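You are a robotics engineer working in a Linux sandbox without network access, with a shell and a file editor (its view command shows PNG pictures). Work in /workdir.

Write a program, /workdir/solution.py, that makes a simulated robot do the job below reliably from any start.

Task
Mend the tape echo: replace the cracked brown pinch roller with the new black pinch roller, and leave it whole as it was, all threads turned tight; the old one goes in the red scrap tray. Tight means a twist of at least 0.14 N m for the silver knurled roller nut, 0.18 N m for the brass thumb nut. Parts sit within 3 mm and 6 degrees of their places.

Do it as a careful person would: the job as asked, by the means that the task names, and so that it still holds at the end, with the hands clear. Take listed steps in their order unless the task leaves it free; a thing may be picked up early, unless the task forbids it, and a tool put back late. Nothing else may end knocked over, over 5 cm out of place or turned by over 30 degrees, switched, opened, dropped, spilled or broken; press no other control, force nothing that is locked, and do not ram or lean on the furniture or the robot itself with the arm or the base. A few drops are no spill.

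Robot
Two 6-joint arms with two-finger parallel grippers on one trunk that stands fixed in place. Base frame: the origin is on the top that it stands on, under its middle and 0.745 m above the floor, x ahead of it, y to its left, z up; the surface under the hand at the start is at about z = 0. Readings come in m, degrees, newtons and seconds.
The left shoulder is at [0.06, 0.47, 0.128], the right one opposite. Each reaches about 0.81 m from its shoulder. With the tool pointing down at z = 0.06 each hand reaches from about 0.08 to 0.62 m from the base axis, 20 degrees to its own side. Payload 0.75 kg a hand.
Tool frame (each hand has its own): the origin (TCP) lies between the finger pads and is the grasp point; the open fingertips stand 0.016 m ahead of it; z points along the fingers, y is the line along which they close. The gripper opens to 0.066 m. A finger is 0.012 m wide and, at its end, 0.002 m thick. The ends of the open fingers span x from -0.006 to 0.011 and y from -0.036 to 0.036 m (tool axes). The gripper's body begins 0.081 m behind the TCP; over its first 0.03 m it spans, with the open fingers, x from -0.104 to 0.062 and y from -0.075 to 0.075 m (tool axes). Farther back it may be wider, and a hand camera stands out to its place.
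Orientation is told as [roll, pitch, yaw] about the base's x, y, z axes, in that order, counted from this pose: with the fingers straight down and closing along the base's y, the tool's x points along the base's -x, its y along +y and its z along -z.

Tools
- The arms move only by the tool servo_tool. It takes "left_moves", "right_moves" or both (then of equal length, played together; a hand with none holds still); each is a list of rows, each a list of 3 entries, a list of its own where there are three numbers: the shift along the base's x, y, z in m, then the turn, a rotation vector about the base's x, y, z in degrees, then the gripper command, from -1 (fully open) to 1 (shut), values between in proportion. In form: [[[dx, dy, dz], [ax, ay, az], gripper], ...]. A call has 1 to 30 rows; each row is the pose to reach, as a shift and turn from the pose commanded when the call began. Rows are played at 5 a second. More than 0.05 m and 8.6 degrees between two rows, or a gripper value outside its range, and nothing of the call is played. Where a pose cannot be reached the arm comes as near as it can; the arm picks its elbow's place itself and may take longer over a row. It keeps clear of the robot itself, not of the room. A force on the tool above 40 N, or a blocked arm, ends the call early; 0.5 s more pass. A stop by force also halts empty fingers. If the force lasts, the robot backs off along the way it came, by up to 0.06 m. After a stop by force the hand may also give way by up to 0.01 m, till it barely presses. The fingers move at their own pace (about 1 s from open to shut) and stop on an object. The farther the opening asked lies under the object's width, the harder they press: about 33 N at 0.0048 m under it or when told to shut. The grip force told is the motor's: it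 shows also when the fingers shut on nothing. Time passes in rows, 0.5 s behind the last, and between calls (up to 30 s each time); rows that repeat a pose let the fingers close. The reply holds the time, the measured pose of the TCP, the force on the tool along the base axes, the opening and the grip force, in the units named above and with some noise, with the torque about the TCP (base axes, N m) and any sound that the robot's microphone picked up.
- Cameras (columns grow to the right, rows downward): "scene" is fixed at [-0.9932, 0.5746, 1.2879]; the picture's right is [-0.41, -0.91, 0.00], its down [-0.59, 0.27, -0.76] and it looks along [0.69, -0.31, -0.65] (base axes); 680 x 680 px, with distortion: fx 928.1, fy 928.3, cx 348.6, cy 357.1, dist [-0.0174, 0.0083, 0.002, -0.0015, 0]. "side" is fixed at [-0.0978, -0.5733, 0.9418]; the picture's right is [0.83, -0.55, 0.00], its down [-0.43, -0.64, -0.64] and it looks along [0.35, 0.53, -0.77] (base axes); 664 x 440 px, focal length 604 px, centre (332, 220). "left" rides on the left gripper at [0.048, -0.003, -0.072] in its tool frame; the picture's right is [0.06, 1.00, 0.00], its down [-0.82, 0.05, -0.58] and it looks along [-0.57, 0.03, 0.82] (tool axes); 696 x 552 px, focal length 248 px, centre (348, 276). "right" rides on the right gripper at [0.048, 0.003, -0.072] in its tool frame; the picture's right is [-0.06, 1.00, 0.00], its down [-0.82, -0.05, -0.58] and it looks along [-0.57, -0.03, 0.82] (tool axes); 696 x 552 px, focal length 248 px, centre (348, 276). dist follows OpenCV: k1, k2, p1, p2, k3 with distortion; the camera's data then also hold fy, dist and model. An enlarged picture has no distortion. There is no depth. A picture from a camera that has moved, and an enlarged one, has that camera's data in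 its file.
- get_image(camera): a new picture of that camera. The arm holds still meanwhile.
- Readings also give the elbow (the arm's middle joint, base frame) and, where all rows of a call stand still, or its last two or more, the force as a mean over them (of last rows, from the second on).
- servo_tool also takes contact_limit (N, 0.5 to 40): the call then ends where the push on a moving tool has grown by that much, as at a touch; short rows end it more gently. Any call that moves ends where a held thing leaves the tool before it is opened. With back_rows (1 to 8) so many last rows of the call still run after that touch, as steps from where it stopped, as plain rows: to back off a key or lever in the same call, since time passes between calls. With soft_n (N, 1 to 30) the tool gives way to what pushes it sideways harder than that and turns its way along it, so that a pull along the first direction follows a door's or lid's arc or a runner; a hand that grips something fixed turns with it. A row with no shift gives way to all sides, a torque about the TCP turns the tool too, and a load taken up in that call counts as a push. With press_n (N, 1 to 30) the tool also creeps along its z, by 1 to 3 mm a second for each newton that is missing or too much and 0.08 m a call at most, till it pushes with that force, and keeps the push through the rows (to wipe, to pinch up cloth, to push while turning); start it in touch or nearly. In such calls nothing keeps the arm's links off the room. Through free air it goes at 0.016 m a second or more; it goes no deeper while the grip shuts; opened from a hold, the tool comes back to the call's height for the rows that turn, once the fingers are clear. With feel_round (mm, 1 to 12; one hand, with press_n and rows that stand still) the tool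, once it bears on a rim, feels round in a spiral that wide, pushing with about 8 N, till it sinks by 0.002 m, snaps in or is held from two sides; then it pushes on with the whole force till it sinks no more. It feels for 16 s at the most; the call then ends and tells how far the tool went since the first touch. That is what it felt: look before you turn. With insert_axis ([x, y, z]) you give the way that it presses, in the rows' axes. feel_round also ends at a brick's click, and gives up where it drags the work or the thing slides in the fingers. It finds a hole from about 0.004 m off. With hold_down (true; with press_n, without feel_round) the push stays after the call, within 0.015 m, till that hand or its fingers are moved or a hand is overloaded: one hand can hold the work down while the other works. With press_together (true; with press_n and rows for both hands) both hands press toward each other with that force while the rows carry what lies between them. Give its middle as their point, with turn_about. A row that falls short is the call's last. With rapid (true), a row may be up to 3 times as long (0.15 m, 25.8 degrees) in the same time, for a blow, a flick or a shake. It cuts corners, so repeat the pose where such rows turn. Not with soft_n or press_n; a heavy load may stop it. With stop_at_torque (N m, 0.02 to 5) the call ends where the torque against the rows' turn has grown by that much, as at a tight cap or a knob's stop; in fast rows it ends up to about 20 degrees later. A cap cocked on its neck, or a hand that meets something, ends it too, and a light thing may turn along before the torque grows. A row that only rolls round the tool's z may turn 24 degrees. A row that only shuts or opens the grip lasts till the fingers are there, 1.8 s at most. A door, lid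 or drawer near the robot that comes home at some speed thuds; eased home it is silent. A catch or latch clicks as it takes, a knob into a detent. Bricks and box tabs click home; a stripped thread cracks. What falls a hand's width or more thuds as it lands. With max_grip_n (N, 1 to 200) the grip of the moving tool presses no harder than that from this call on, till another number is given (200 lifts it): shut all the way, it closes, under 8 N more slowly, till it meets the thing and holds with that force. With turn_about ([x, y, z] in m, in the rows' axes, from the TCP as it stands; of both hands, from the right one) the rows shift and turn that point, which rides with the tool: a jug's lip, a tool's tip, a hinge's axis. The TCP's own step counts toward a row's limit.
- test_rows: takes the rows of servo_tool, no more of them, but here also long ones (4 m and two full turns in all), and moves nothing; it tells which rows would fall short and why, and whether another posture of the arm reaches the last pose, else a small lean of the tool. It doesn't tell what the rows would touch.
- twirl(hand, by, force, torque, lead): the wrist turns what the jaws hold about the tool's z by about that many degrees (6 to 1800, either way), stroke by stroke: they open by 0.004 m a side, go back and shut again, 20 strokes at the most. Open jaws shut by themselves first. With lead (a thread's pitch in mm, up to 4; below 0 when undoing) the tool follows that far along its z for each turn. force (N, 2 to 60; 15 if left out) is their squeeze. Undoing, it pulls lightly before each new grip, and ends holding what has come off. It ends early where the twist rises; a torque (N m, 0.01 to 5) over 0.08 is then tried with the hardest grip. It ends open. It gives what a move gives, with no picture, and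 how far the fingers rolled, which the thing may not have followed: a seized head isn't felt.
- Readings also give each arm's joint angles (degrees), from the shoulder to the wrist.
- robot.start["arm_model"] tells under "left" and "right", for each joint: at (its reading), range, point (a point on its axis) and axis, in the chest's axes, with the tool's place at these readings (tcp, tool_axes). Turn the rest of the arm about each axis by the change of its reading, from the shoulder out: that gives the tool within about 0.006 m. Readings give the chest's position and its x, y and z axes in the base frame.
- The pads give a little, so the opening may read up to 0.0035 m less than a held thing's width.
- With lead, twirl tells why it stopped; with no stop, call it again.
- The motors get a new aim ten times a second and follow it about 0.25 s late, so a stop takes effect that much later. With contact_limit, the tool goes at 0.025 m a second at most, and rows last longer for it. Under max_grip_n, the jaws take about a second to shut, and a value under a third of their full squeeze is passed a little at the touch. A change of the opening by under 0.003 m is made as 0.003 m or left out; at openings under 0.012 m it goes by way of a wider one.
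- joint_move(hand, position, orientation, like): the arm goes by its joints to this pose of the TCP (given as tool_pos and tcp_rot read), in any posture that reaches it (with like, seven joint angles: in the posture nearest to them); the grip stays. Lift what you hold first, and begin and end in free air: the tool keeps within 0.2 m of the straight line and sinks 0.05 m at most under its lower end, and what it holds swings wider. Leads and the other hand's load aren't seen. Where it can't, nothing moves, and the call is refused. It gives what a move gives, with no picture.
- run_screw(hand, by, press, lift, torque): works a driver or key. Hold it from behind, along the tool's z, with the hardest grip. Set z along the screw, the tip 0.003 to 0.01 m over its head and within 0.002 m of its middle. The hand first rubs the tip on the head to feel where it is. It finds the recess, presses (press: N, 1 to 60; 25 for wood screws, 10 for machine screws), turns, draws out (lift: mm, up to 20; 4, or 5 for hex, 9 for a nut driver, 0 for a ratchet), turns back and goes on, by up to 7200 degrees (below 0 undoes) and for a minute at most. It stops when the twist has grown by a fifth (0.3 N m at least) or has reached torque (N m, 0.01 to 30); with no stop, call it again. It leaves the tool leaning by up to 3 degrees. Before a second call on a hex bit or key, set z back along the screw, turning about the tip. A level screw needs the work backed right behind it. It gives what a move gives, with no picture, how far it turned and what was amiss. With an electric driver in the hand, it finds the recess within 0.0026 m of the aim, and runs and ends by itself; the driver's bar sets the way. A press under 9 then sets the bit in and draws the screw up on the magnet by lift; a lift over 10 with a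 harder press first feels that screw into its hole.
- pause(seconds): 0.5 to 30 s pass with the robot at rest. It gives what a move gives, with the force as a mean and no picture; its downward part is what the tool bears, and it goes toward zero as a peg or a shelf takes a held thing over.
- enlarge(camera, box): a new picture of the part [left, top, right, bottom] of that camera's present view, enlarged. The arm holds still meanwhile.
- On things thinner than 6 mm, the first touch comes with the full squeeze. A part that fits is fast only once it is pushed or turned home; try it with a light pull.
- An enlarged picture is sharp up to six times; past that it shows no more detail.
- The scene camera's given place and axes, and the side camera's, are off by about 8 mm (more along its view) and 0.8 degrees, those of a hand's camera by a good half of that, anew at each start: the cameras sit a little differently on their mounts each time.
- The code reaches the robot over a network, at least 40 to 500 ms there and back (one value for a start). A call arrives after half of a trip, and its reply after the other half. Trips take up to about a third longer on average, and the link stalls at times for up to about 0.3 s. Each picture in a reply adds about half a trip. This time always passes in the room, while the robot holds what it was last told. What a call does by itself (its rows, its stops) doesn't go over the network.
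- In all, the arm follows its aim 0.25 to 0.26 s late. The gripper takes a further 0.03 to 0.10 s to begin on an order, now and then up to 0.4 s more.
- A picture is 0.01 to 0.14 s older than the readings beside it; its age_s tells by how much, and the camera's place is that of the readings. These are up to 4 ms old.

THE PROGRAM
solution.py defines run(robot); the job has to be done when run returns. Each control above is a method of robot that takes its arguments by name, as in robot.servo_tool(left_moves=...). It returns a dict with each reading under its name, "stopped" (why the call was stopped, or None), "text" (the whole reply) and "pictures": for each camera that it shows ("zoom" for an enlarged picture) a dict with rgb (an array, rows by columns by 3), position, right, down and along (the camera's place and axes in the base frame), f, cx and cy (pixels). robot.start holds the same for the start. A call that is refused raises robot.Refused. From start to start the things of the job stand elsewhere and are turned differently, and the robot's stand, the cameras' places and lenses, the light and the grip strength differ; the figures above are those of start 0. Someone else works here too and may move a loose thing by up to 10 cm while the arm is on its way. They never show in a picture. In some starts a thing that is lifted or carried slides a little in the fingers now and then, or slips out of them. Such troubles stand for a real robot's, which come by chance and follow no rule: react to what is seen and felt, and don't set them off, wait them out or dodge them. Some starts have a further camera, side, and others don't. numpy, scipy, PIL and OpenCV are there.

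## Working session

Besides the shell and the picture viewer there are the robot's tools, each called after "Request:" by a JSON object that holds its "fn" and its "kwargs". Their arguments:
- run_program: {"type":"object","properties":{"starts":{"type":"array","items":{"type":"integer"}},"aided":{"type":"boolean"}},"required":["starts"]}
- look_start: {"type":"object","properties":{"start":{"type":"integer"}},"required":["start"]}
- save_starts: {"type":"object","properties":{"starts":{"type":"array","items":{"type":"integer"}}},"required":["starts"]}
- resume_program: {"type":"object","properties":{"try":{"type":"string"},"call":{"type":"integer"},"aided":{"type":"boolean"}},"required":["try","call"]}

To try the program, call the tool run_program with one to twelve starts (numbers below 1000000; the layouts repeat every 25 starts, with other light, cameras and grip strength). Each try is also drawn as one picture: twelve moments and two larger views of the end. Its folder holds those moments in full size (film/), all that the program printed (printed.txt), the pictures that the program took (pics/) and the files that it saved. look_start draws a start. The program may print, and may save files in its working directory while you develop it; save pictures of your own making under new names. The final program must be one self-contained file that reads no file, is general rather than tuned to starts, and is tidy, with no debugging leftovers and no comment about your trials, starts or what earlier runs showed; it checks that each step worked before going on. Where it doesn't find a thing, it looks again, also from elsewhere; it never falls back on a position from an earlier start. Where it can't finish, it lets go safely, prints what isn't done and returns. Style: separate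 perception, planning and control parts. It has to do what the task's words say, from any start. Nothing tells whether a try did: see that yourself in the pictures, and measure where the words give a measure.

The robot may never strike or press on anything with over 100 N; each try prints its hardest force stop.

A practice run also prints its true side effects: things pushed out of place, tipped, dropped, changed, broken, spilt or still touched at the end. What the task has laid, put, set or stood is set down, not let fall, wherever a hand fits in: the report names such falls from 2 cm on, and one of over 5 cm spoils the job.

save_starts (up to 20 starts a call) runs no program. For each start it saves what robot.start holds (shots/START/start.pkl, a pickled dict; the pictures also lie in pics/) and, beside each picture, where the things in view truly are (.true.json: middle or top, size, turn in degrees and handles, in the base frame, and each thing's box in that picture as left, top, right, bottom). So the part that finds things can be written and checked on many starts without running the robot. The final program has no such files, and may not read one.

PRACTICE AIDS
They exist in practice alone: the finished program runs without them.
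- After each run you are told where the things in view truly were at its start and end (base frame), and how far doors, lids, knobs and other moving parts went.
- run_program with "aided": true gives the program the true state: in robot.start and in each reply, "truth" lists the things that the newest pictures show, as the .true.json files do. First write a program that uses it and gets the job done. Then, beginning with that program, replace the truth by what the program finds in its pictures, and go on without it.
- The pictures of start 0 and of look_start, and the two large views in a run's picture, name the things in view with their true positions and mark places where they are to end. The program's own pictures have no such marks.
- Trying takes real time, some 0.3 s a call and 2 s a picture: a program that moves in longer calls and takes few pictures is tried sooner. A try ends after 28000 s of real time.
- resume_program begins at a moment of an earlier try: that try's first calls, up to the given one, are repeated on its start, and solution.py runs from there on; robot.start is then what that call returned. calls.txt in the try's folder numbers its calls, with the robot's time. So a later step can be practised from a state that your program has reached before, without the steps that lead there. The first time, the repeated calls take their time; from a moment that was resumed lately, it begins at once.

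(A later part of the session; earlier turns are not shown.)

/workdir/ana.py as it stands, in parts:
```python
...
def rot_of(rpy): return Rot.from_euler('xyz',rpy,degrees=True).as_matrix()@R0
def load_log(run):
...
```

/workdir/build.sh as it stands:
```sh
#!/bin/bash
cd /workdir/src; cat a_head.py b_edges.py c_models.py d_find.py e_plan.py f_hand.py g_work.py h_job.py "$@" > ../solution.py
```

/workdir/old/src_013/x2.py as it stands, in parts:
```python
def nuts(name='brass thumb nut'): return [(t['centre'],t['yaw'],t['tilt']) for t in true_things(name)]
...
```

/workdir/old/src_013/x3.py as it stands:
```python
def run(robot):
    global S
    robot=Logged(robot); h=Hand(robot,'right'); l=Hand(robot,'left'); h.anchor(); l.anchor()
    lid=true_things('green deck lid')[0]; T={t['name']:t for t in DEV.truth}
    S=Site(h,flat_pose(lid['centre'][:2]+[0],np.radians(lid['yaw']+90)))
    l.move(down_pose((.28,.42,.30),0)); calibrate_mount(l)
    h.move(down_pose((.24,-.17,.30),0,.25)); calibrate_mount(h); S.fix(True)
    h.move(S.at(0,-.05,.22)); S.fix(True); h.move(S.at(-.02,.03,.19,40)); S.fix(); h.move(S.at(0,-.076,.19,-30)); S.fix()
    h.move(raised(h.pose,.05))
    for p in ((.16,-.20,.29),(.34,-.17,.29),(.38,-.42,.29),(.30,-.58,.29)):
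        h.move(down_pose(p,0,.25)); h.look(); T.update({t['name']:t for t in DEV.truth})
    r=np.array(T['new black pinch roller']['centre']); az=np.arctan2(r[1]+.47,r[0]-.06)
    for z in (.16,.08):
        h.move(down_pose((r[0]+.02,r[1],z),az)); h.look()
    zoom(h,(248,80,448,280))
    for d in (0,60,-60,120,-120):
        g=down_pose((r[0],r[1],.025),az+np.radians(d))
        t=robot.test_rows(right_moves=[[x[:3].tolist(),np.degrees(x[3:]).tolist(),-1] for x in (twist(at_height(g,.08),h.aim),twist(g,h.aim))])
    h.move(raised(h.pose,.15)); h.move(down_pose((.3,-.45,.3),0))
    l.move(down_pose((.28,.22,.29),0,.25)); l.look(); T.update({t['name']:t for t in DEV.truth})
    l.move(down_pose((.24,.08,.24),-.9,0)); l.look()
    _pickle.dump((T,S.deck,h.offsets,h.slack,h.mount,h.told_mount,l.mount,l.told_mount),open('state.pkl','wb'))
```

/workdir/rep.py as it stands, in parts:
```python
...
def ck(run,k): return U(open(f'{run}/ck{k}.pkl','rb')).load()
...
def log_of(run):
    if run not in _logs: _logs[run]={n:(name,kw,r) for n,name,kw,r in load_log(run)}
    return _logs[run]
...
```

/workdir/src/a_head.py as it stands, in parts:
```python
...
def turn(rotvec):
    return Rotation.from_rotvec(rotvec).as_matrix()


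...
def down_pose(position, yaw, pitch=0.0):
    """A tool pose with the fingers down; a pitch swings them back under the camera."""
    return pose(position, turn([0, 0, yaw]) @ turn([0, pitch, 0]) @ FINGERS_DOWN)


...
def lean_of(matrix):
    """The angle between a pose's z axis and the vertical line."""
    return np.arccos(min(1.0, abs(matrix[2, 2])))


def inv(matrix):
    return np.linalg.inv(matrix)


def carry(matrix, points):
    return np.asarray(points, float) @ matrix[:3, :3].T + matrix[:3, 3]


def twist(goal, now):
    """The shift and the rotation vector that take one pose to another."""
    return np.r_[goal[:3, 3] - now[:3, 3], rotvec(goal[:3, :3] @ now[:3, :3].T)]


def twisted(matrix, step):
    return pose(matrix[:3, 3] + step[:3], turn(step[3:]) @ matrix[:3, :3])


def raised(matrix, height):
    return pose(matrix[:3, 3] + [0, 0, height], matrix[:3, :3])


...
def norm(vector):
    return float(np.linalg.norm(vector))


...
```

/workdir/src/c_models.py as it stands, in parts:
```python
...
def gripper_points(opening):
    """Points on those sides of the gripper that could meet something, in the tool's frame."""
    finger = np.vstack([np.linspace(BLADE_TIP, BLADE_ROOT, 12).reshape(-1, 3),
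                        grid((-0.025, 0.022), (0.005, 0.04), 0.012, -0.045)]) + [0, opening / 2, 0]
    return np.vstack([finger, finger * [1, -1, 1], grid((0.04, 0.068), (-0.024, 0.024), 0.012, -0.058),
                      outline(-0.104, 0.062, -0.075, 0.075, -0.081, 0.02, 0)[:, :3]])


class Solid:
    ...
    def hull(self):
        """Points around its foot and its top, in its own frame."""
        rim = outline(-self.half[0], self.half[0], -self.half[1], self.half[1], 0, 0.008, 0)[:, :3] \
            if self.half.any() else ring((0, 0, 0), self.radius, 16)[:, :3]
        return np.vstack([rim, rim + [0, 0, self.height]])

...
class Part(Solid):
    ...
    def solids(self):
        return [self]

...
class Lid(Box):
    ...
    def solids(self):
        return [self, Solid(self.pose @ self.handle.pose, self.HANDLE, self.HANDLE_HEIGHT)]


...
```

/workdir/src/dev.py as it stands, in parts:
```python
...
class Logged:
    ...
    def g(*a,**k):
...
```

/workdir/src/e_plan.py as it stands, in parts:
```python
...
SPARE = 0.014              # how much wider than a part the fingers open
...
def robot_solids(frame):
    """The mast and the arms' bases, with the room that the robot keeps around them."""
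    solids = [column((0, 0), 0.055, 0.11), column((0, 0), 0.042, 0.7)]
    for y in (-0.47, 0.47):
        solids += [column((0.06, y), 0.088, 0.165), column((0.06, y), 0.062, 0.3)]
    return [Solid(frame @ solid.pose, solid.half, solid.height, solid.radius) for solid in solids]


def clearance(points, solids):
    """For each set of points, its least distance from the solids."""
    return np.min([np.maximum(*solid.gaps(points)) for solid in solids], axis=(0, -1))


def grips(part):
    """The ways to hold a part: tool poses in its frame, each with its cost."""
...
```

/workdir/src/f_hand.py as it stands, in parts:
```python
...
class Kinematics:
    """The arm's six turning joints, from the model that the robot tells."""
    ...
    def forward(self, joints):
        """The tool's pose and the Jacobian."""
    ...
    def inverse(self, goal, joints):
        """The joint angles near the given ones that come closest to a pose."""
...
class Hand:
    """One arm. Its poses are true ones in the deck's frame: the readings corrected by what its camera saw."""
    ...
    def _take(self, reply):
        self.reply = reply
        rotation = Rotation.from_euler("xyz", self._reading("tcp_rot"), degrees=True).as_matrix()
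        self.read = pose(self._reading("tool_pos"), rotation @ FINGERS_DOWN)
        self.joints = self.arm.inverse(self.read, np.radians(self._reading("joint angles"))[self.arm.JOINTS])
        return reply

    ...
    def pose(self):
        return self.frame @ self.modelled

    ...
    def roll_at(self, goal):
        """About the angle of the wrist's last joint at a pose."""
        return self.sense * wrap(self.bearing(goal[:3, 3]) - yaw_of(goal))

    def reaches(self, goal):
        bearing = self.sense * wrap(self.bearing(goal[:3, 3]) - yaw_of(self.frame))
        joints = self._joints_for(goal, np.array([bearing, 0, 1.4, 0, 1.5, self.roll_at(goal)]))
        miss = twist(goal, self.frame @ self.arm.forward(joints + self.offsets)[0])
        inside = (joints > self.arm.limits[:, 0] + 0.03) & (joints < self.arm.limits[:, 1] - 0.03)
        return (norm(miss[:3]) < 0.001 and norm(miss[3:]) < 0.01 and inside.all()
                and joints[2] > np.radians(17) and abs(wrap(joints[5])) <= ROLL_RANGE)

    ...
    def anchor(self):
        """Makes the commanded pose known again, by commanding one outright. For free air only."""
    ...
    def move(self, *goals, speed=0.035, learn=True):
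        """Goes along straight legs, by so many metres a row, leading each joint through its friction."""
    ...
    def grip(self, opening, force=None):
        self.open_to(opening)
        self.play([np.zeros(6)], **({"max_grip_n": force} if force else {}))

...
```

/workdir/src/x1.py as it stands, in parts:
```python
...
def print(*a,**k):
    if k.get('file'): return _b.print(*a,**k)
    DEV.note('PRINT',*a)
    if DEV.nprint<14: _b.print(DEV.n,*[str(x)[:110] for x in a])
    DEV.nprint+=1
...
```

```bash
cd /workdir; cat > tr.sh <<'EOF'
#!/bin/bash
# tr.sh run from to [exclude regex]
awk -v a=$2 -v b=$3 '$1+0>=a && $1+0<=b' runs/$1/trace.txt | grep -Ev "${4:-^$}" | cut -c1-175
EOF
chmod +x tr.sh; ./tr.sh 021_start0 0 165 "nudge|fit_in| grip r|roll q6" | head -90
```

```text
0 0s  ===== 0 find the tape echo
3 3s  find_mount [4.0 -5.7 -2.7 0.3 0.4 0.1]
6 7s  find_mount [5.3 1.1 -6.6 0.2 0.0 -0.1]
18 35s  calibrate [-0.2 0.2 -0.2 2.5 3.6 -0.1] [5.0 1.1 -6.6 0.2 0.0 -0.1] (190.2 -22.2 0.2 y-14 l0.3)
19 37s  CHECKPOINT 1
19 37s  ===== 1 find the new roller
21 46s  travel 2 (84.6 -129.6 290.5 y14 l14.4) miss 1.1
23 46s  _note new roller (60.8 -204.5 9.4 y-0 l0.0)
24 50s  travel 1 (257.6 -322.9 291.5 y14 l14.4) miss 1.6
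26 53s  travel 1 (243.8 -512.1 292.4 y14 l14.4) miss 1.4
28 54s  CHECKPOINT 2
28 54s  ===== 2 find the scrap tray
29 56s  travel 1 (211.7 -386.1 301.8 y14 l0.3) miss 0.8
37 77s  calibrate [-0.1 -0.3 0.5 -0.6 -0.5 -3.5] [3.8 -5.8 -2.7 0.3 0.4 0.1] (206.9 -25.9 0.7 y-15 l0.2)
37 77s  >search scrap tray
39 85s   travel 2 (7.9 255.4 290.2 y15 l14.3) miss 0.8
40 85s   _note scrap tray (-114.4 325.4 0.0 y27 l0.0)
41 86s  CHECKPOINT 3
41 86s  ===== 3 take off the left brass thumb nut
42 89s  travel 1 (-34.1 499.2 278.3 y16 l9.8) miss 2.8
42 89s  >unscrew left brass thumb nut
42 89s   >reach_for left brass thumb nut
43 93s    travel 1 (0.0 76.0 193.0 y-60 l0.0) miss 3.2
44 93s    _note left brass thumb nut (-0.3 76.1 125.0 y-0 l0.0)
49 102s    settle 5 [0.2 -0.6 11.2 1.2 0.3 0.1]
50 102s    _note left brass thumb nut (-0.1 75.6 125.0 y-0 l0.0)
55 110s    settle 5 [0.4 -1.0 11.4 0.9 0.2 0.2]
56 111s    advance 1 of 2.9 left -0.4 r (1.3 76.9 142.1 y-60 l1.6) F[-2, -9, -3] Mz0.01 w40.0 g0
59 115s    settle 3 [0.0 0.0 1.9 0.3 -0.0 0.2]
61 120s   stroke 0.869 False
64 126s   settle 1 [0.3 -0.1 0.2 -0.1 0.3 0.6]
66 130s   stroke 0.914 False
69 136s   settle 1 [-0.3 0.4 1.1 0.0 0.2 0.5]
71 141s   stroke 0.914 False
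76 150s   settle 3 [1.1 1.5 4.3 0.5 0.1 -0.0]
78 154s   stroke 0.913 False
83 163s   settle 3 [1.1 -0.0 0.8 0.1 0.1 0.2]
85 168s   stroke 0.914 False
90 177s   settle 3 [0.0 -0.6 0.5 -0.1 0.2 0.3]
92 181s   stroke 0.914 False
96 190s   stroke 0.915 False
99 196s   settle 1 [0.6 -0.1 -1.0 -0.2 0.0 0.3]
101 201s   stroke 0.914 False
103 204s   advance 2 of 5.0 left 5.8 r (0.3 76.8 151.5 y-107 l0.5) F[0, 1, -1] Mz-0.01 w26.0 g18
108 214s   stroke 0.915 False
110 217s   advance 2 of 5.0 left 5.4 r (0.2 76.2 152.2 y-107 l0.6) F[2, 3, 2] Mz-0.04 w26.0 g19
114 224s   settle 1 [-0.2 0.3 -0.3 -0.2 0.4 0.9]
116 229s   stroke 0.915 False
118 232s   advance 2 of 5.0 left 4.8 r (0.3 77.1 150.9 y-107 l0.8) F[1, 3, 1] Mz-0.01 w26.0 g20
123 243s   stroke 0.916 False
125 246s   advance 2 of 5.0 left 6.5 r (-0.2 76.4 149.8 y-106 l0.9) F[0, 0, -3] Mz-0.01 w26.0 g20
130 254s   settle 2 [0.4 0.4 -0.0 -0.3 0.1 0.2]
132 259s   stroke 0.916 False
136 265s   advance 4 of 5.0 left 7.8 r (0.1 75.9 149.7 y-107 l0.6) F[1, 5, 2] Mz-0.02 w26.0 g19
141 274s   settle 2 [0.3 -0.4 0.9 -0.1 0.2 0.0]
143 279s   stroke 0.913 False
145 281s   advance 2 of 5.0 left 4.4 r (0.5 76.7 151.5 y-107 l0.6) F[0, -2, -2] Mz0.01 w26.0 g20
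149 289s   settle 1 [-0.0 0.3 -0.5 -0.1 0.5 0.3]
151 294s   stroke 0.915 False
153 296s   advance 2 of 5.0 left 6.4 r (-0.1 75.4 149.7 y-107 l0.4) F[0, -1, -2] Mz0.03 w26.0 g18
159 306s   settle 3 [0.1 -0.5 0.7 -0.4 0.2 0.1]
159 306s  PRINT Setback: the left brass thumb nut does not come off
160 308s  >unscrew left brass thumb nut
160 308s   >reach_for left brass thumb nut
161 310s    travel 1 (0.0 76.0 199.4 y-60 l3.0) miss 3.3
162 310s    _note left brass thumb nut (0.1 75.8 130.2 y0 l0.0)
```

```bash
cd /workdir && ./tr.sh 021_start4 95 125 "fit_in| grip r|roll q6" | head -50; echo; ./tr.sh 021_start14 325 350 "fit_in| grip r|roll q6" | head -40
```

```text
95 182s   nudge [0.2 -0.1 2.7 0.1 0.1 -0.1] r (-0.5 76.3 152.5 y-169 l0.2) F[0, 1, 0] Mz0.01 w26.3 g18
96 184s   nudge [-0.8 -0.3 2.5 -0.1 0.4 -0.1] r (0.4 76.5 152.7 y-169 l0.5) F[1, 1, 0] Mz-0.03 w25.9 g19
96 184s   advance 4 of 5.0 left 2.5 r (0.4 76.5 152.7 y-169 l0.5) F[1, 1, 0] Mz-0.03 w25.9 g19
100 191s   nudge [-0.6 -0.5 -1.1 -0.1 0.2 0.5] r (0.6 76.4 150.5 y-138 l0.2) F[-1, -2, -2] Mz-0.01 w35.3 g0
101 192s   nudge [-0.5 -0.5 -1.1 -0.2 0.2 -0.2] r (0.5 76.5 150.5 y-137 l0.3) F[1, 0, 0] Mz0.01 w35.3 g0
102 194s   nudge [0.7 0.5 -1.1 -0.0 -0.1 0.0] r (-0.6 75.5 150.5 y-138 l0.1) F[1, 0, 0] Mz-0.02 w35.3 g0
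102 194s   settle 3 [0.7 0.5 -1.1 -0.0 -0.1 0.0]
104 198s   stroke 0.913 False
105 200s   nudge [-0.2 -0.7 3.1 -0.2 0.2 -0.8] r (0.1 76.4 152.1 y-168 l0.3) F[0, 1, -1] Mz0.03 w25.9 g19
106 201s   nudge [-0.7 -0.4 4.0 -0.2 0.4 -0.0] r (0.5 76.1 152.1 y-169 l0.4) F[2, 1, -1] Mz0.02 w25.9 g18
106 201s   advance 2 of 5.0 left 4.1 r (0.5 76.1 152.1 y-169 l0.4) F[2, 1, -1] Mz0.02 w25.9 g18
110 208s   nudge [0.7 -0.3 -0.9 0.1 -0.3 0.5] r (-0.7 76.3 150.3 y-138 l0.3) F[-1, 0, 0] Mz0.02 w36.0 g0
111 210s   nudge [-0.3 -0.3 -0.8 0.0 0.1 0.2] r (0.3 76.3 150.2 y-138 l0.1) F[1, 3, 1] Mz0.00 w36.0 g0
111 210s   settle 2 [-0.3 -0.3 -0.8 0.0 0.1 0.2]
113 214s   stroke 0.913 False
114 216s   nudge [0.1 -0.3 3.5 -0.1 -0.1 -0.7] r (0.0 76.8 150.9 y-168 l0.1) F[0, 0, 1] Mz0.01 w25.9 g18
115 217s   nudge [0.0 -0.3 3.5 -0.1 0.1 -0.1] r (0.0 76.8 151.4 y-169 l0.1) F[2, 4, 0] Mz-0.02 w25.9 g18
115 217s   advance 2 of 5.0 left 4.0 r (0.0 76.8 151.4 y-169 l0.1) F[2, 4, 0] Mz-0.02 w25.9 g18
119 224s   nudge [0.6 -0.1 -0.9 0.2 -0.2 0.6] r (-0.5 76.2 150.3 y-138 l0.3) F[-1, -1, 0] Mz0.00 w35.3 g0
120 226s   nudge [0.3 0.2 -1.0 0.3 -0.1 -0.2] r (-0.3 75.9 150.4 y-137 l0.3) F[1, 2, 1] Mz0.02 w35.3 g0
120 226s   settle 2 [0.3 0.2 -1.0 0.3 -0.1 -0.2]
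122 230s   stroke 0.912 False
123 232s   nudge [-0.2 -0.7 3.7 -0.2 0.0 -0.7] r (-0.1 76.7 150.9 y-168 l0.1) F[0, 0, 0] Mz-0.01 w26.6 g18
124 233s   nudge [-0.3 -0.6 3.7 -0.2 0.1 -0.0] r (0.1 76.6 151.3 y-169 l0.1) F[2, 2, 0] Mz-0.03 w26.6 g19
124 233s   advance 2 of 5.0 left 4.4 r (0.1 76.6 151.3 y-169 l0.1) F[2, 2, 0] Mz-0.03 w26.6 g19

325 590s   nudge [-0.4 -0.9 -1.1 0.5 0.6 0.4] r (0.2 -23.0 123.5 y-130 l0.7) F[0, -1, 0] Mz0.01 w32.3 g0
326 591s   nudge [1.0 0.1 -0.9 0.8 0.3 -0.0] r (-1.1 -23.9 123.3 y-130 l0.8) F[-3, -2, -1] Mz-0.01 w32.3 g0
327 593s   nudge [-0.4 0.9 -1.2 0.9 0.6 -0.0] r (0.2 -24.7 123.6 y-130 l1.1) F[0, -1, 2] Mz-0.04 w32.3 g0
327 593s   settle 3 [-0.4 0.9 -1.2 0.9 0.6 -0.0]
329 598s   stroke 0.915 False
330 599s   nudge [-0.2 -0.2 3.1 -0.0 0.0 -0.4] r (0.2 -24.5 124.5 y-160 l0.8) F[1, 2, 0] Mz-0.01 w23.9 g18
331 600s   nudge [0.2 -0.1 3.7 0.0 -0.1 -0.1] r (-0.1 -24.6 124.8 y-161 l0.8) F[1, 1, -1] Mz0.00 w23.9 g18
331 600s   advance 2 of 5.0 left 3.8 r (-0.1 -24.6 124.8 y-161 l0.8) F[1, 1, -1] Mz0.00 w23.9 g18
335 607s   nudge [-1.3 -0.7 -1.2 0.6 1.0 0.9] r (1.0 -23.1 123.6 y-130 l1.1) F[0, 1, 1] Mz-0.03 w31.9 g0
336 609s   nudge [0.7 0.3 -1.4 0.8 0.5 0.2] r (-0.8 -24.1 123.8 y-130 l0.9) F[-2, -1, -2] Mz0.03 w31.9 g0
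337 610s   nudge [0.2 0.3 0.7 0.9 0.2 -0.2] r (-0.3 -24.1 121.7 y-129 l0.9) F[-1, -1, -1] Mz0.00 w31.9 g0
337 610s   settle 3 [0.2 0.3 0.7 0.9 0.2 -0.2]
339 615s   stroke 0.913 False
340 616s   nudge [-0.0 -0.1 3.7 0.1 0.1 -0.4] r (-0.2 -24.0 122.5 y-160 l1.0) F[0, -1, 0] Mz-0.02 w23.9 g19
341 618s   nudge [-0.1 0.3 2.8 0.0 0.2 -0.0] r (-0.2 -24.4 123.7 y-161 l1.0) F[-1, -1, 0] Mz-0.03 w23.9 g19
342 619s   nudge [0.1 -0.4 3.2 -0.2 0.2 0.1] r (-0.4 -23.7 124.0 y-161 l0.8) F[-1, -1, -2] Mz0.01 w23.9 g19
343 620s   nudge [-0.6 -0.4 3.0 -0.1 0.4 0.1] r (0.3 -23.7 124.2 y-161 l0.9) F[2, 2, 2] Mz-0.03 w23.9 g19
343 620s   advance 4 of 5.0 left 3.0 r (0.3 -23.7 124.2 y-161 l0.9) F[2, 2, 2] Mz-0.03 w23.9 g19
347 628s   nudge [-1.3 -1.3 -0.0 0.8 0.9 0.3] r (1.0 -22.5 122.4 y-130 l1.3) F[0, -1, -1] Mz0.02 w31.9 g0
348 629s   nudge [-0.2 -0.3 -0.2 1.1 0.6 0.3] r (0.0 -23.4 122.6 y-130 l1.2) F[0, 0, 0] Mz0.00 w31.9 g0
348 629s   settle 2 [-0.2 -0.3 -0.2 1.1 0.6 0.3]
350 634s   stroke 0.915 False
```

```bash
cd /workdir && cat > t46.py <<'EOF'
from rep import *
def table(run,side='right'):
    L=log_of(run); st=L[0][2]
    class R: start=dict(st,pictures={side:dict(st['pictures'][side],rgb=np.zeros((9,9,3),np.uint8))})
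    h=Hand(R,side); aim=None; out=[]
    for n in sorted(L):
        name,kw,r=L[n]
        if name=='joint_move' and kw['hand']==side:
            h._take(r); aim=pose(kw['position'],rot_of(kw['orientation']))
        elif name=='servo_tool' and side+'_moves' in kw:
            q0=h.joints; h._take(r)
            if aim is None: continue
            if r['stopped'] or 'press_n' in kw: aim=None; continue
            A=[twisted(aim,np.r_[x[0],np.radians(x[1])]) for x in kw[side+'_moves']]
            l0=h.arm.inverse(aim,q0)-q0
            aim=A[-1]
            if len(A)>=3: out.append(dict(n=n,rows=len(A),l0=np.degrees(l0),peak=np.degrees(h.arm.inverse(A[-2],h.joints)-h.joints),last=np.degrees(h.arm.inverse(A[-1],h.joints)-h.joints),got=np.degrees(h.joints-q0),q=np.degrees(h.joints),F=r[side+'_ft_force'],w=r[side+'_gripper_width'],g=r[side+'_grasp_force']))
    return out
if len(sys.argv)>1:
    j=int(sys.argv[4])
    for t in table('runs/'+sys.argv[1]):
        if int(sys.argv[2])<=t['n']<=int(sys.argv[3]) and abs(t['peak'][j]-t['last'][j])>.05: print(t['n'],t['rows'],'l0 %.2f peak %.2f last %.2f got %.2f'%(t['l0'][j],t['peak'][j],t['last'][j],t['got'][j]),np.round(t['q'][:3]).astype(int),np.round(t['F']).astype(int))
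EOF
python t46.py 021_start4 1 125 1
```

```text
5 7 l0 -1.04 peak 0.13 last -0.82 got 7.61 [53  5 74] [-1 -2 -3]
7 6 l0 -0.82 peak 0.20 last -0.76 got 0.10 [52  5 73] [-2 -2 -3]
10 7 l0 -0.76 peak -2.06 last -1.09 got -2.15 [45  3 89] [ 0  1 -1]
12 19 l0 -1.09 peak -0.04 last -1.09 got 1.05 [54  4 91] [0 1 0]
15 9 l0 -0.23 peak -0.11 last -1.15 got 0.21 [42  4 92] [ 0 -1 -2]
20 26 l0 -1.11 peak -0.36 last -0.09 got -1.55 [50  2 80] [-3 -4 -4]
21 11 l0 -0.09 peak -0.17 last -1.21 got 2.57 [52  5 73] [ 0  1 -1]
27 11 l0 -1.21 peak -0.20 last -1.24 got -4.35 [11  0 79] [3 1 2]
30 9 l0 -1.24 peak -1.61 last -0.57 got -9.75 [-21  -9  89] [0 0 0]
33 7 l0 -0.58 peak -1.50 last -0.52 got -11.63 [  5 -21  97] [-2  0 -3]
47 18 l0 -0.53 peak -0.14 last -1.12 got 34.11 [62 13 80] [-1 -3 -1]
49 6 l0 -1.12 peak -0.02 last -0.94 got -0.01 [62 13 86] [-2 -3 -1]
54 5 l0 -1.02 peak -0.17 last -1.09 got 0.32 [62 13 87] [ 0 -2 -1]
55 5 l0 -1.09 peak -0.33 last -1.26 got 0.37 [62 14 88] [2 4 2]
93 4 l0 -0.95 peak -2.40 last -1.48 got 0.01 [62 13 87] [-1  0 -1]
94 4 l0 -1.48 peak -2.22 last -1.29 got -0.18 [62 13 87] [2 1 0]
95 4 l0 -1.29 peak -2.28 last -1.36 got 0.01 [62 13 87] [0 1 0]
96 4 l0 -1.36 peak -2.20 last -1.27 got -0.03 [62 13 87] [1 1 0]
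97 4 l0 -1.27 peak -0.16 last -1.08 got 0.30 [62 13 87] [-1 -3 -2]
105 4 l0 -1.04 peak -2.27 last -1.34 got -0.13 [62 13 87] [ 0  1 -1]
106 4 l0 -1.34 peak -2.35 last -1.42 got -0.05 [62 13 87] [ 2  1 -1]
107 4 l0 -1.42 peak -0.15 last -1.08 got 0.27 [62 13 87] [-1 -2  0]
110 4 l0 -1.05 peak 0.03 last -0.90 got 0.10 [62 13 87] [-1  0  0]
114 4 l0 -0.92 peak -2.37 last -1.44 got 0.00 [62 13 87] [0 0 1]
115 4 l0 -1.44 peak -2.26 last -1.33 got -0.10 [62 13 87] [2 4 0]
116 4 l0 -1.33 peak -0.07 last -1.00 got 0.15 [62 14 87] [ 0 -1 -2]
123 4 l0 -1.02 peak -2.36 last -1.43 got -0.01 [62 14 87] [0 0 0]
124 4 l0 -1.43 peak -2.35 last -1.42 got -0.01 [62 14 87] [2 2 0]
```

```bash
cd /workdir && cat > t47.py <<'EOF'
from t46 import *
for run in ['021_start0','021_start3','021_start4','021_start9','021_start14','021_start18','014_start6']:
    T=[t for t in table('runs/'+run) if norm(t['F'])<6]
    print(run)
    for j in (0,1,2,3,4):
        s=''
        for sg in (-1,1):
            mv=[t for t in T if (t['peak'][j]-t['last'][j])*sg>.03]
            small=[t['peak'][j] for t in mv if t['rows']==4 and .08<t['got'][j]*sg<1]
            big=[t['peak'][j] for t in mv if t['rows']>4 and t['got'][j]*sg>.3]
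            stuck=[t['peak'][j] for t in mv if abs(t['got'][j])<.03]
            f=lambda a:'%5.2f±%.2f(%3d)'%(np.median(a),np.std(a),len(a)) if len(a)>2 else '      -        '
            s+=' | big %s small %s stuck %s'%(f(big),f(small),f(stuck))
        if j in (1,3,4): print('  j%d'%j,s)
EOF
python t47.py
```

```text
021_start0
  j1  | big -2.37±0.63( 11) small -2.41±0.34( 15) stuck -2.56±0.25(  6) | big -0.53±0.77(  8) small -0.20±0.22(  6) stuck       -        
  j3  | big -0.24±0.09(  4) small -0.07±0.07( 12) stuck -0.18±0.02(  3) | big  0.07±0.16(  3) small  0.20±0.10( 11) stuck  0.24±0.05(  4)
  j4  | big -0.02±0.18( 13) small  0.10±0.20( 17) stuck       -         | big -0.07±0.94(  9) small  0.34±0.23( 16) stuck       -        
021_start3
  j1  | big -1.79±0.34( 40) small -1.86±0.33( 16) stuck -2.20±0.17(  8) | big -0.02±0.17( 94) small -0.00±0.13( 61) stuck  0.05±0.22(  4)
  j3  | big -0.15±0.07( 12) small -0.13±0.11( 50) stuck -0.24±0.08( 18) | big  0.08±0.17(  8) small  0.14±0.11( 52) stuck  0.27±0.10( 16)
  j4  | big -0.20±0.14(115) small -0.16±0.14( 55) stuck -0.29±0.10(  9) | big  0.21±0.11( 45) small  0.12±0.12( 49) stuck  0.25±0.20( 12)
021_start4
  j1  | big -2.11±0.41( 24) small -2.25±0.13( 16) stuck -2.37±0.04(  7) | big -0.06±0.18( 41) small -0.09±0.26( 12) stuck  0.10±0.15(  7)
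  j3  | big -0.03±0.06(  8) small -0.06±0.11( 29) stuck -0.14±0.12( 11) | big  0.10±0.15( 10) small  0.16±0.10( 19) stuck  0.29±0.19(  7)
  j4  | big -0.23±0.14( 65) small -0.19±0.14( 16) stuck -0.35±0.13(  6) | big  0.24±0.11( 27) small  0.21±0.11( 26) stuck  0.28±0.11(  5)
021_start9
  j1  | big -2.09±0.45( 33) small -2.43±0.34( 19) stuck -2.56±0.22( 14) | big -0.09±0.18( 75) small -0.13±0.17( 58) stuck -0.14±0.19( 13)
  j3  | big -0.11±0.09( 10) small -0.10±0.09( 52) stuck -0.17±0.09( 23) | big  0.09±0.09(  6) small  0.13±0.09( 47) stuck  0.19±0.08( 16)
  j4  | big -0.25±0.13( 94) small -0.18±0.16( 62) stuck -0.31±0.11( 13) | big  0.19±0.13( 37) small  0.17±0.17( 61) stuck  0.31±0.15( 11)
021_start14
  j1  | big -2.03±0.48( 33) small -2.27±0.23( 49) stuck -2.37±0.19( 21) | big -0.10±0.21( 77) small -0.01±0.18( 81) stuck  0.11±0.18( 34)
  j3  | big -0.13±0.11( 11) small -0.08±0.09(105) stuck -0.17±0.07( 22) | big  0.19±0.17( 15) small  0.15±0.10( 93) stuck  0.26±0.08( 22)
  j4  | big -0.27±0.18(103) small -0.17±0.16( 85) stuck -0.32±0.13( 18) | big  0.18±0.11( 39) small  0.20±0.13( 97) stuck  0.39±0.11( 33)
021_start18
  j1  | big -1.70±0.38( 34) small -1.79±0.35( 58) stuck -2.16±0.28(  7) | big -0.02±0.16( 81) small -0.02±0.16( 92) stuck  0.34±0.20( 27)
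  j3  | big -0.07±0.11( 11) small -0.11±0.10( 95) stuck -0.26±0.10( 27) | big  0.09±0.17(  7) small  0.20±0.14( 89) stuck  0.32±0.12( 36)
  j4  | big -0.29±0.18(115) small -0.28±0.14( 85) stuck -0.44±0.13( 17) | big  0.18±0.14( 34) small  0.16±0.14( 85) stuck  0.33±0.13( 29)
014_start6
  j1  | big -1.82±0.36( 22) small -2.05±0.20( 17) stuck       -         | big -0.15±0.16( 39) small -0.17±0.18( 20) stuck  0.14±0.20(  3)
  j3  | big  0.02±0.02(  4) small -0.05±0.09( 43) stuck -0.11±0.09(  7) | big  0.20±0.16(  4) small  0.13±0.10( 23) stuck  0.24±0.06(  7)
  j4  | big -0.13±0.16( 53) small -0.09±0.12( 23) stuck -0.14±0.11(  5) | big  0.38±0.18( 25) small  0.32±0.15( 44) stuck  0.52±0.07(  5)
```

```bash
cd /workdir && cat > t48.py <<'EOF'
from t46 import *
runs=['021_start0','021_start3','021_start4','021_start9','021_start14','021_start18','014_start6']
for side in ('right','left'):
  TT={r:[t for t in table('runs/'+r,side) if norm(t['F'])<6] for r in runs}
  st=log_of('runs/'+runs[0])[0][2]; K=Kinematics(st,side)
  def geo(q):
    q=np.radians(q); chain=np.eye(4); P=[]
    for point,axis,rot in zip(K.points,K.axes,turn(K.axes*(q-K.rest)[:,None])):
        P.append(carry(chain,point)); chain=chain@pose(point-rot@point,rot)
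    tcp=(chain@K.tool)[:3,3]; J=K.forward(q)[1]
    return J[2,1],J[2,2]
  for j in (1,2):
    for sg in (-1,1):
        print(side,'j',j,'sg',sg)
        for r in runs:
            mv=[t for t in TT[r] if (t['peak'][j]-t['last'][j])*sg>.3*(1 if j==1 else .5) and t['got'][j]*sg>.1 and t['g']<5]
            if len(mv)<5: continue
            X=np.array([[1,abs(geo(t['q'])[j-1])-(.4 if j==1 else .28)] for t in mv]); y=np.array([t['peak'][j] for t in mv])
            c=least_squares(lambda c:X@c-y,np.zeros(2),loss='soft_l1',f_scale=.1).x
            print('  ',r,len(mv),np.round(c,2),'mad %.2f (const %.2f)'%(np.median(abs(X@c-y)),np.median(abs(y-np.median(y)))),'lever %.2f..%.2f'%(X[:,1].min(),X[:,1].max()))
EOF
python t48.py
```

```text
right j 1 sg -1
   021_start0 16 [-1.93 -3.97] mad 0.13 (const 0.43) lever -0.15..0.16
   021_start3 28 [-2.13 -5.22] mad 0.09 (const 0.24) lever -0.17..0.06
   021_start4 24 [-2.23 -5.42] mad 0.10 (const 0.28) lever -0.18..0.07
   021_start9 25 [-2.16 -4.92] mad 0.12 (const 0.36) lever -0.17..0.10
   021_start14 26 [-2.2  -5.38] mad 0.09 (const 0.26) lever -0.17..0.06
   021_start18 29 [-2.09 -4.9 ] mad 0.12 (const 0.27) lever -0.25..0.10
   014_start6 31 [-2.16 -4.68] mad 0.11 (const 0.25) lever -0.18..0.05
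right j 1 sg 1
   021_start0 12 [-0.3  -1.13] mad 0.24 (const 0.22) lever -0.04..0.15
   021_start3 82 [-0.1 -1.7] mad 0.08 (const 0.10) lever -0.26..0.03
   021_start4 34 [-0.07 -2.31] mad 0.06 (const 0.08) lever -0.16..0.03
   021_start9 71 [-0.11 -1.44] mad 0.10 (const 0.11) lever -0.20..0.10
   021_start14 74 [-0.14 -2.1 ] mad 0.10 (const 0.12) lever -0.24..0.06
   021_start18 70 [-0.1  -1.06] mad 0.09 (const 0.08) lever -0.26..0.11
   014_start6 41 [-0.21 -1.82] mad 0.11 (const 0.10) lever -0.09..0.11
right j 2 sg -1
   021_start0 13 [-0.57 -5.15] mad 0.33 (const 0.28) lever -0.02..0.03
   021_start3 31 [-0.78 -1.17] mad 0.08 (const 0.08) lever -0.14..0.02
   021_start4 23 [-0.89  1.56] mad 0.14 (const 0.15) lever -0.05..0.02
   021_start9 24 [-0.83 -3.4 ] mad 0.11 (const 0.10) lever -0.05..0.02
   021_start14 27 [-0.68  1.8 ] mad 0.15 (const 0.14) lever -0.03..0.02
   021_start18 25 [-0.84 -3.81] mad 0.10 (const 0.10) lever -0.06..0.01
   014_start6 22 [-0.83  0.71] mad 0.14 (const 0.13) lever -0.03..0.02
right j 2 sg 1
   021_start0 16 [-0.01 -0.76] mad 0.17 (const 0.18) lever -0.02..0.14
   021_start3 76 [ 0.06 -0.53] mad 0.10 (const 0.10) lever -0.11..0.02
   021_start4 38 [0.06 2.43] mad 0.13 (const 0.13) lever -0.03..0.02
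   021_start9 65 [ 0.09 -0.74] mad 0.10 (const 0.11) lever -0.08..0.02
   021_start14 68 [0.07 1.04] mad 0.12 (const 0.13) lever -0.06..0.01
   021_start18 66 [ 0.12 -1.7 ] mad 0.11 (const 0.11) lever -0.13..0.01
   014_start6 42 [0.01 0.91] mad 0.11 (const 0.13) lever -0.03..0.02
left j 1 sg -1
   021_start3 5 [-1.92 -4.03] mad 0.04 (const 0.56) lever -0.18..0.20
   021_start4 9 [-2.24 -4.19] mad 0.11 (const 0.41) lever -0.18..0.17
   021_start9 7 [-2.12 -4.56] mad 0.04 (const 0.05) lever -0.18..0.11
   021_start14 7 [-1.99 -4.28] mad 0.14 (const 0.78) lever -0.18..0.18
   021_start18 6 [-1.81 -4.82] mad 0.09 (const 0.63) lever -0.18..0.14
left j 1 sg 1
   021_start3 5 [  23.24 -118.13] mad 0.03 (const 0.15) lever 0.20..0.20
   021_start9 7 [-0.16 -0.94] mad 0.05 (const 0.07) lever -0.07..0.06
   021_start14 10 [  2.96 -19.1 ] mad 0.43 (const 0.36) lever 0.17..0.20
left j 2 sg -1
   021_start3 5 [-0.68  0.61] mad 0.00 (const 0.01) lever 0.02..0.09
   021_start4 5 [-0.79 -4.4 ] mad 0.12 (const 0.21) lever -0.02..0.02
   021_start9 7 [-0.77 -2.63] mad 0.05 (const 0.08) lever -0.03..0.01
   021_start14 8 [-0.71 -0.18] mad 0.16 (const 0.16) lever 0.01..0.07
   021_start18 7 [-0.87 10.6 ] mad 0.09 (const 0.25) lever -0.01..0.05
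left j 2 sg 1
   021_start3 8 [ 0.21 -3.5 ] mad 0.05 (const 0.13) lever -0.01..0.09
   021_start4 9 [ 0.07 -2.36] mad 0.14 (const 0.13) lever -0.03..0.08
   021_start9 9 [-0.03 -1.46] mad 0.07 (const 0.05) lever 0.00..0.14
   021_start14 5 [ 0.05 -3.81] mad 0.10 (const 0.23) lever -0.02..0.07
   021_start18 7 [-0.14  0.28] mad 0.11 (const 0.13) lever -0.02..0.02
   014_start6 8 [ 0.11 -9.17] mad 0.05 (const 0.08) lever -0.01..0.02
```

```bash
cd /workdir && cat > t49.py <<'EOF'
from rep import *
for run in ('runs/021_start4','runs/021_start3'):
  for k in (3,10):
    _,job=ck(run,k); h=job.right.hand; b=job.bench; p=b.new_roller
    print(run,k,np.round(carry(inv(h.frame),p.position)*1000),'lean %.0f'%np.degrees(lean_of(p.pose)),np.round(inv(h.frame)[:3,:3]@p.pose[:3,2],2))
    tools=np.array([p.pose@g for g,c in grips(p)])
    pts=gripper_points(p.width+SPARE)@tools[:,:3,:3].transpose(0,2,1)+tools[:,None,:3,3]
    beside=np.linalg.norm(pts-tools[:,None,:3,3],axis=2)<.05
    floor=np.where(beside,carry(p.pose,p.hull())[:,2].min()+.0005,.012)
    a=(pts[...,2]>floor).all(1); up=tools[:,2,2]<-np.cos(np.radians(50))
    rob=clearance(pts,robot_solids(h.frame))>.0005; oth=clearance(pts,b.solids(p))>.0005
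    re=np.array([h.reaches(t) and h.reaches(raised(t,.02)) for t in tools])
    print(' floor',a.sum(),'up',up.sum(),'robot',rob.sum(),'others',oth.sum(),'reach',re.sum(),'| all but others',(a&up&rob&re).sum(),'all but floor',(oth&up&rob&re).sum(),'all but robot',(oth&up&a&re).sum(),'all but reach',(oth&up&a&rob).sum())
    for s in b.solids(p):
        c=clearance(pts[a&up&rob&re],[s]) if (a&up&rob&re).any() else []
        if len(c) and c.min()<.001: print('   blocked by',getattr(s,'name',s),np.round(c*1000))
EOF
python t49.py; grep "new roller" runs/021_start4/trace.txt | head -5
```

```text
runs/021_start4 3 [ 196. -459.   10.] lean 34 [-0.14 -0.54  0.83]
 floor 54 up 122 robot 22 others 168 reach 147 | all but others 1 all but floor 10 all but robot 52 all but reach 1
runs/021_start4 10 [ 196. -459.    9.] lean 34 [-0.13 -0.54  0.83]
 floor 54 up 122 robot 22 others 142 reach 147 | all but others 1 all but floor 0 all but robot 51 all but reach 0
   blocked by lid [0.]
runs/021_start3 3 [ 199. -443.   10.] lean 33 [-0.53 -0.16  0.83]
 floor 54 up 122 robot 3 others 161 reach 96 | all but others 3 all but floor 3 all but robot 30 all but reach 3
runs/021_start3 10 [ 199. -444.    9.] lean 33 [-0.53 -0.17  0.83]
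 floor 54 up 122 robot 3 others 156 reach 97 | all but others 3 all but floor 3 all but robot 30 all but reach 3
19 34s  ===== 1 find the new roller
23 43s  fit_in new roller [-1.9 -2.4 9.8 29.8 0.4 -0.0] m61 s0.58 d1.1
24 43s  fit_in new roller [-7.9 -1.8 10.4 0.1 -5.4 0.0] m27 s0.31 d2.3
25 43s  fit_in new roller [2.1 -1.3 1.3 1.4 9.3 -0.0] m34 s0.34 d1.2
26 43s  fit_in new roller [-4.9 -2.2 -2.4 11.1 -2.7 -0.0] m33 s0.34 d1.5
```

View /workdir/runs/021_start4/film.png

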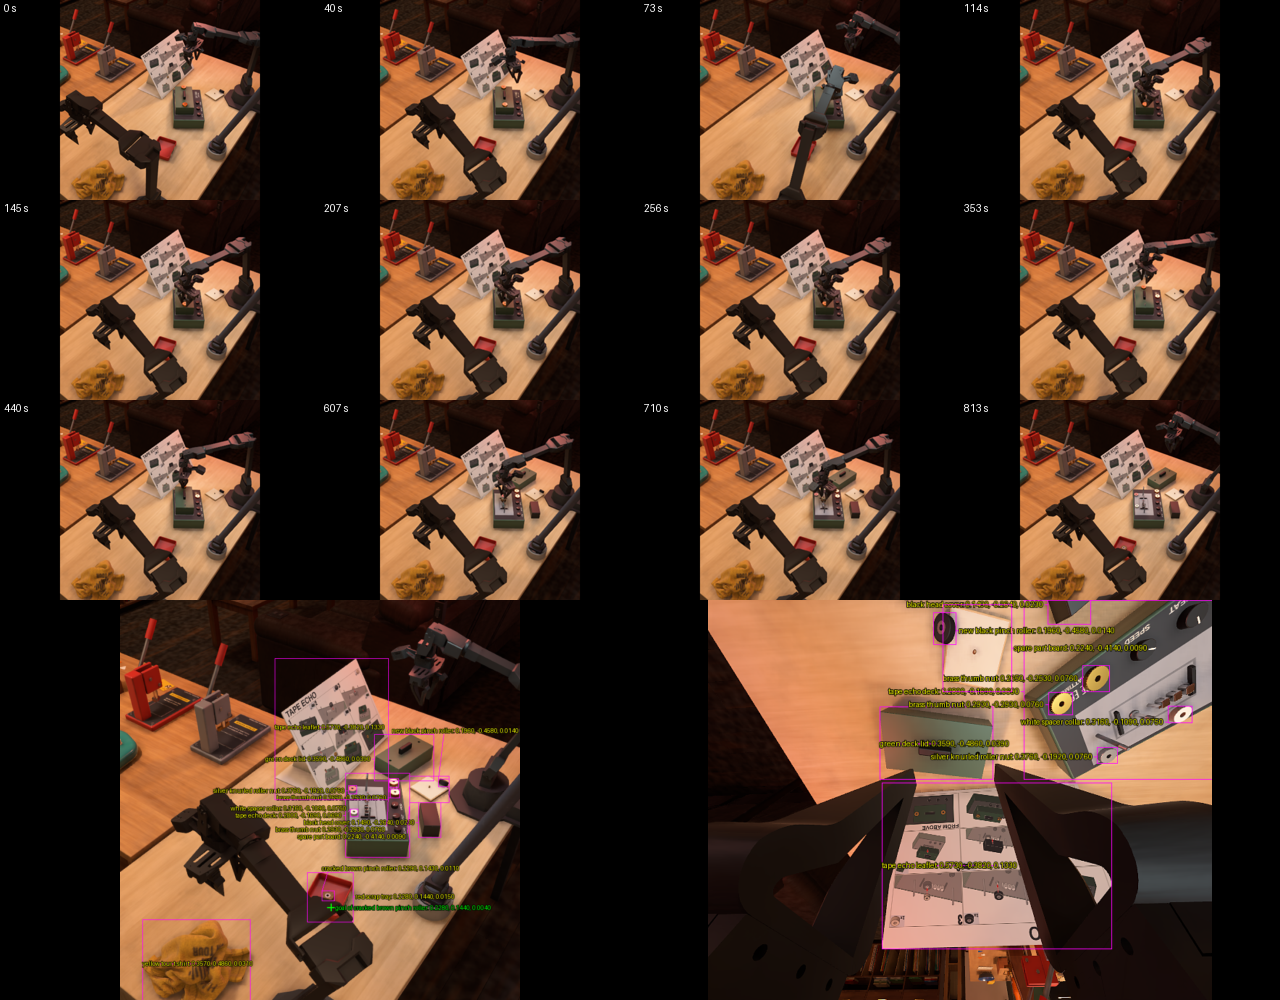

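```bash
cd /workdir && cat > t50.py <<'EOF'
from rep import *
import json
def things(s):
    T={}
    for f in glob.glob(f'shots/{s}/**/*.true.json',recursive=True):
        for t in json.load(open(f))['things']:
            if 'centre' in t: T[(t['name'],tuple(t['centre']))]=t
    return list(T.values())
if len(sys.argv)>1:
  for s in range(20):
    T=things(s); g=lambda n:[t for t in T if n in t['name']]
    r=g('new black'); b=g('board'); nuts=sorted([t['centre'] for t in g('brass')],key=lambda c:-c[1])
    d=lambda c,y:np.hypot(c[0]-.06,c[1]-y)
    print(s,'roller',(r[0]['centre'],'d %.3f'%d(r[0]['centre'],-.47),r[0]['tilt'],r[0]['yaw']) if r else None,'board',(b[0]['centre'][:2],b[0]['yaw']) if b else None,'left stud R %.2f L %.2f'%(d(nuts[0],-.47),d(nuts[0],.47)))
EOF
python t50.py 1
```

```text
0 roller ([0.212, -0.237, 0.017], 'd 0.278', 0, 105.0) board ([0.172, -0.24], -81.0) left stud R 0.54 L 0.45
1 roller ([0.253, -0.448, 0.017], 'd 0.194', 0, -53.0) board ([0.232, -0.421], -105.0) left stud R 0.48 L 0.57
2 roller ([0.295, -0.347, 0.012], 'd 0.265', 23, 110.0) board ([0.245, -0.4], -90.0) left stud R 0.43 L 0.54
3 roller ([0.196, -0.452, 0.014], 'd 0.137', 32, 72.0) board ([0.242, -0.405], -85.0) left stud R 0.43 L 0.64
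4 roller ([0.196, -0.458, 0.014], 'd 0.137', 33, -8.0) board ([0.224, -0.414], -103.0) left stud R 0.42 L 0.60
5 roller ([0.259, -0.389, 0.017], 'd 0.215', 0, -48.0) board ([0.244, -0.351], -116.0) left stud R 0.48 L 0.54
6 roller ([0.21, -0.451, 0.015], 'd 0.151', 36, 107.0) board ([0.244, -0.403], -92.0) left stud R 0.40 L 0.58
7 roller ([0.296, -0.352, 0.013], 'd 0.264', 27, 121.0) board ([0.245, -0.4], -90.0) left stud R 0.44 L 0.58
8 roller ([0.196, -0.348, 0.013], 'd 0.183', 24, 43.0) board ([0.248, -0.392], -91.0) left stud R 0.44 L 0.54
9 roller ([0.217, -0.332, 0.017], 'd 0.209', 0, -130.0) board ([0.189, -0.308], -73.0) left stud R 0.50 L 0.49
10 roller ([0.243, -0.5, 0.015], 'd 0.185', 35, 119.0) board ([0.245, -0.449], -75.0) left stud R 0.44 L 0.70
11 roller ([0.254, -0.443, 0.017], 'd 0.196', 0, -172.0) board ([0.231, -0.407], -101.0) left stud R 0.43 L 0.61
12 roller ([0.228, -0.376, 0.014], 'd 0.193', 32, 113.0) board ([0.26, -0.328], -65.0) left stud R 0.52 L 0.50
13 roller ([0.231, -0.439, 0.017], 'd 0.174', 0, -3.0) board ([0.239, -0.41], -86.0) left stud R 0.45 L 0.60
14 roller ([0.21, -0.42, 0.017], 'd 0.158', 0, 159.0) board ([0.246, -0.414], -99.0) left stud R 0.46 L 0.61
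15 roller ([0.24, -0.305, 0.017], 'd 0.244', 0, 38.0) board ([0.196, -0.324], -100.0) left stud R 0.51 L 0.50
16 roller ([0.293, -0.279, 0.015], 'd 0.301', 37, 43.0) board ([0.245, -0.3], -90.0) left stud R 0.50 L 0.52
17 roller ([0.291, -0.396, 0.013], 'd 0.243', 24, 93.0) board ([0.236, -0.387], -84.0) left stud R 0.40 L 0.58
18 roller ([0.19, -0.421, 0.017], 'd 0.139', 0, -145.0) board ([0.231, -0.403], -88.0) left stud R 0.39 L 0.58
19 roller ([0.222, -0.323, 0.014], 'd 0.219', 31, 50.0) board ([0.243, -0.368], -66.0) left stud R 0.51 L 0.53
```

```bash
cd /workdir && python - <<'EOF'
from ana import *
import collections
L=load_log('runs/013_start3')
T=[r['text'] for n,name,kw,r in L if name=='test_rows']
print(len(T))
for t,c in collections.Counter(re.sub(r'[\d.]+','#',t) for t in T).most_common(6): print(c,t[:420])
EOF
cat > src/x2.py <<'EOF'
def run(robot):
    hand=Hand(robot,'right'); hand.anchor(); hand.move(down_pose((.3,-.45,.25),0)); hand.grip(.044)
    rng=np.random.default_rng(1); out=[]
    sol=robot_solids(np.eye(4))
    while len(out)<420:
        d=rng.uniform(.10,.17); b=rng.uniform(-.3,.9); lean=rng.uniform(0,.85); la=b+rng.normal()*.8
        tool=down_pose((.06+d*np.cos(b),-.47+d*np.sin(b),rng.uniform(.015,.06)),rng.uniform(-np.pi,np.pi))
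        tool=twisted(tool,np.r_[0,0,0,-lean*np.sin(la),lean*np.cos(la),0])
        c=clearance(carry(tool,gripper_points(.044))[None],sol)[0]
        if not -.035<c<.012 or not hand.reaches(tool) or abs(hand.roll_at(tool))>2.8: continue
        over=pose((.06+.25*np.cos(b),-.47+.25*np.sin(b),.15),tool[:3,:3])
        rows=[[s[:3].tolist(),np.degrees(s[3:]).tolist(),hand.command] for s in (twist(over,hand.aim),twist(tool,hand.aim))]
        r=robot.test_rows(right_moves=rows)
        out.append((tool,c,r['text']))
    import pickle; pickle.dump(out,open('tests.pkl','wb'))
EOF
./build.sh x2.py
```

```text
5
4 right hand would fall short: row #, # (row #: the arm would meet the robot's body; short by # m and # degrees; no clear posture reaches the last pose from here)
1 right hand would fall short: row # (row #: the arm would meet the robot's body; short by # m and # degrees; no clear posture reaches the last pose from here; it does with the tool turned by [-#, -#, #] degrees about the base axes)
```

Request:
{"fn": "run_program", "kwargs": {"starts": [3]}}

```text
start 3: the program ran to its end; ended at 68 s after 423 calls; force stops 0; side effects: none; picture: runs/022_start3/film.png
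truly, at the start (base frame, m): tape echo deck middle [0.26, -0.183, 0.069], turned -112.0 degrees; new black pinch roller middle [0.196, -0.452, 0.014], turned 72.0 degrees; green deck lid middle [0.282, -0.192, 0.109], turned -112.0 degrees; brass thumb nut middle [0.311, -0.121, 0.13], turned -112.0 degrees; brass thumb nut middle [0.254, -0.263, 0.131], turned -112.0 degrees; echo scrap top [0.216, 0.141, 0.004], turned -75.0 degrees; tape echo leaflet middle [0.574, -0.387, 0.133], turned -102.0 degrees; yellow tour t-shirt middle [0.357, 0.486, 0.031], its own corners (two of the hem, then the upper outer ends) [[0.368, 0.454, 0.009], [0.375, 0.48, 0.001], [0.443, 0.544, 0.001], [0.257, 0.458, 0.002]], the middle of its top edge [0.34, 0.529, 0.002], 21% lying open; spare part board middle [0.242, -0.405, 0.009], turned -85.0 degrees
truly, at the end (base frame, m): tape echo deck middle [0.26, -0.183, 0.069], turned -112.0 degrees; new black pinch roller middle [0.196, -0.452, 0.014], turned 72.0 degrees; green deck lid middle [0.282, -0.192, 0.109], turned -112.0 degrees; brass thumb nut middle [0.311, -0.121, 0.13], turned -112.0 degrees; brass thumb nut middle [0.254, -0.263, 0.131], turned -112.0 degrees; echo scrap top [0.216, 0.141, 0.004], turned -75.0 degrees; spare part board middle [0.242, -0.405, 0.009], turned -85.0 degrees; yellow tour t-shirt middle [0.357, 0.486, 0.031], its own corners (two of the hem, then the upper outer ends) [[0.368, 0.454, 0.009], [0.375, 0.48, 0.001], [0.443, 0.544, 0.001], [0.257, 0.458, 0.002]], the middle of its top edge [0.34, 0.529, 0.002], 21% lying open; tape echo leaflet middle [0.574, -0.387, 0.133], turned -102.0 degrees
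```

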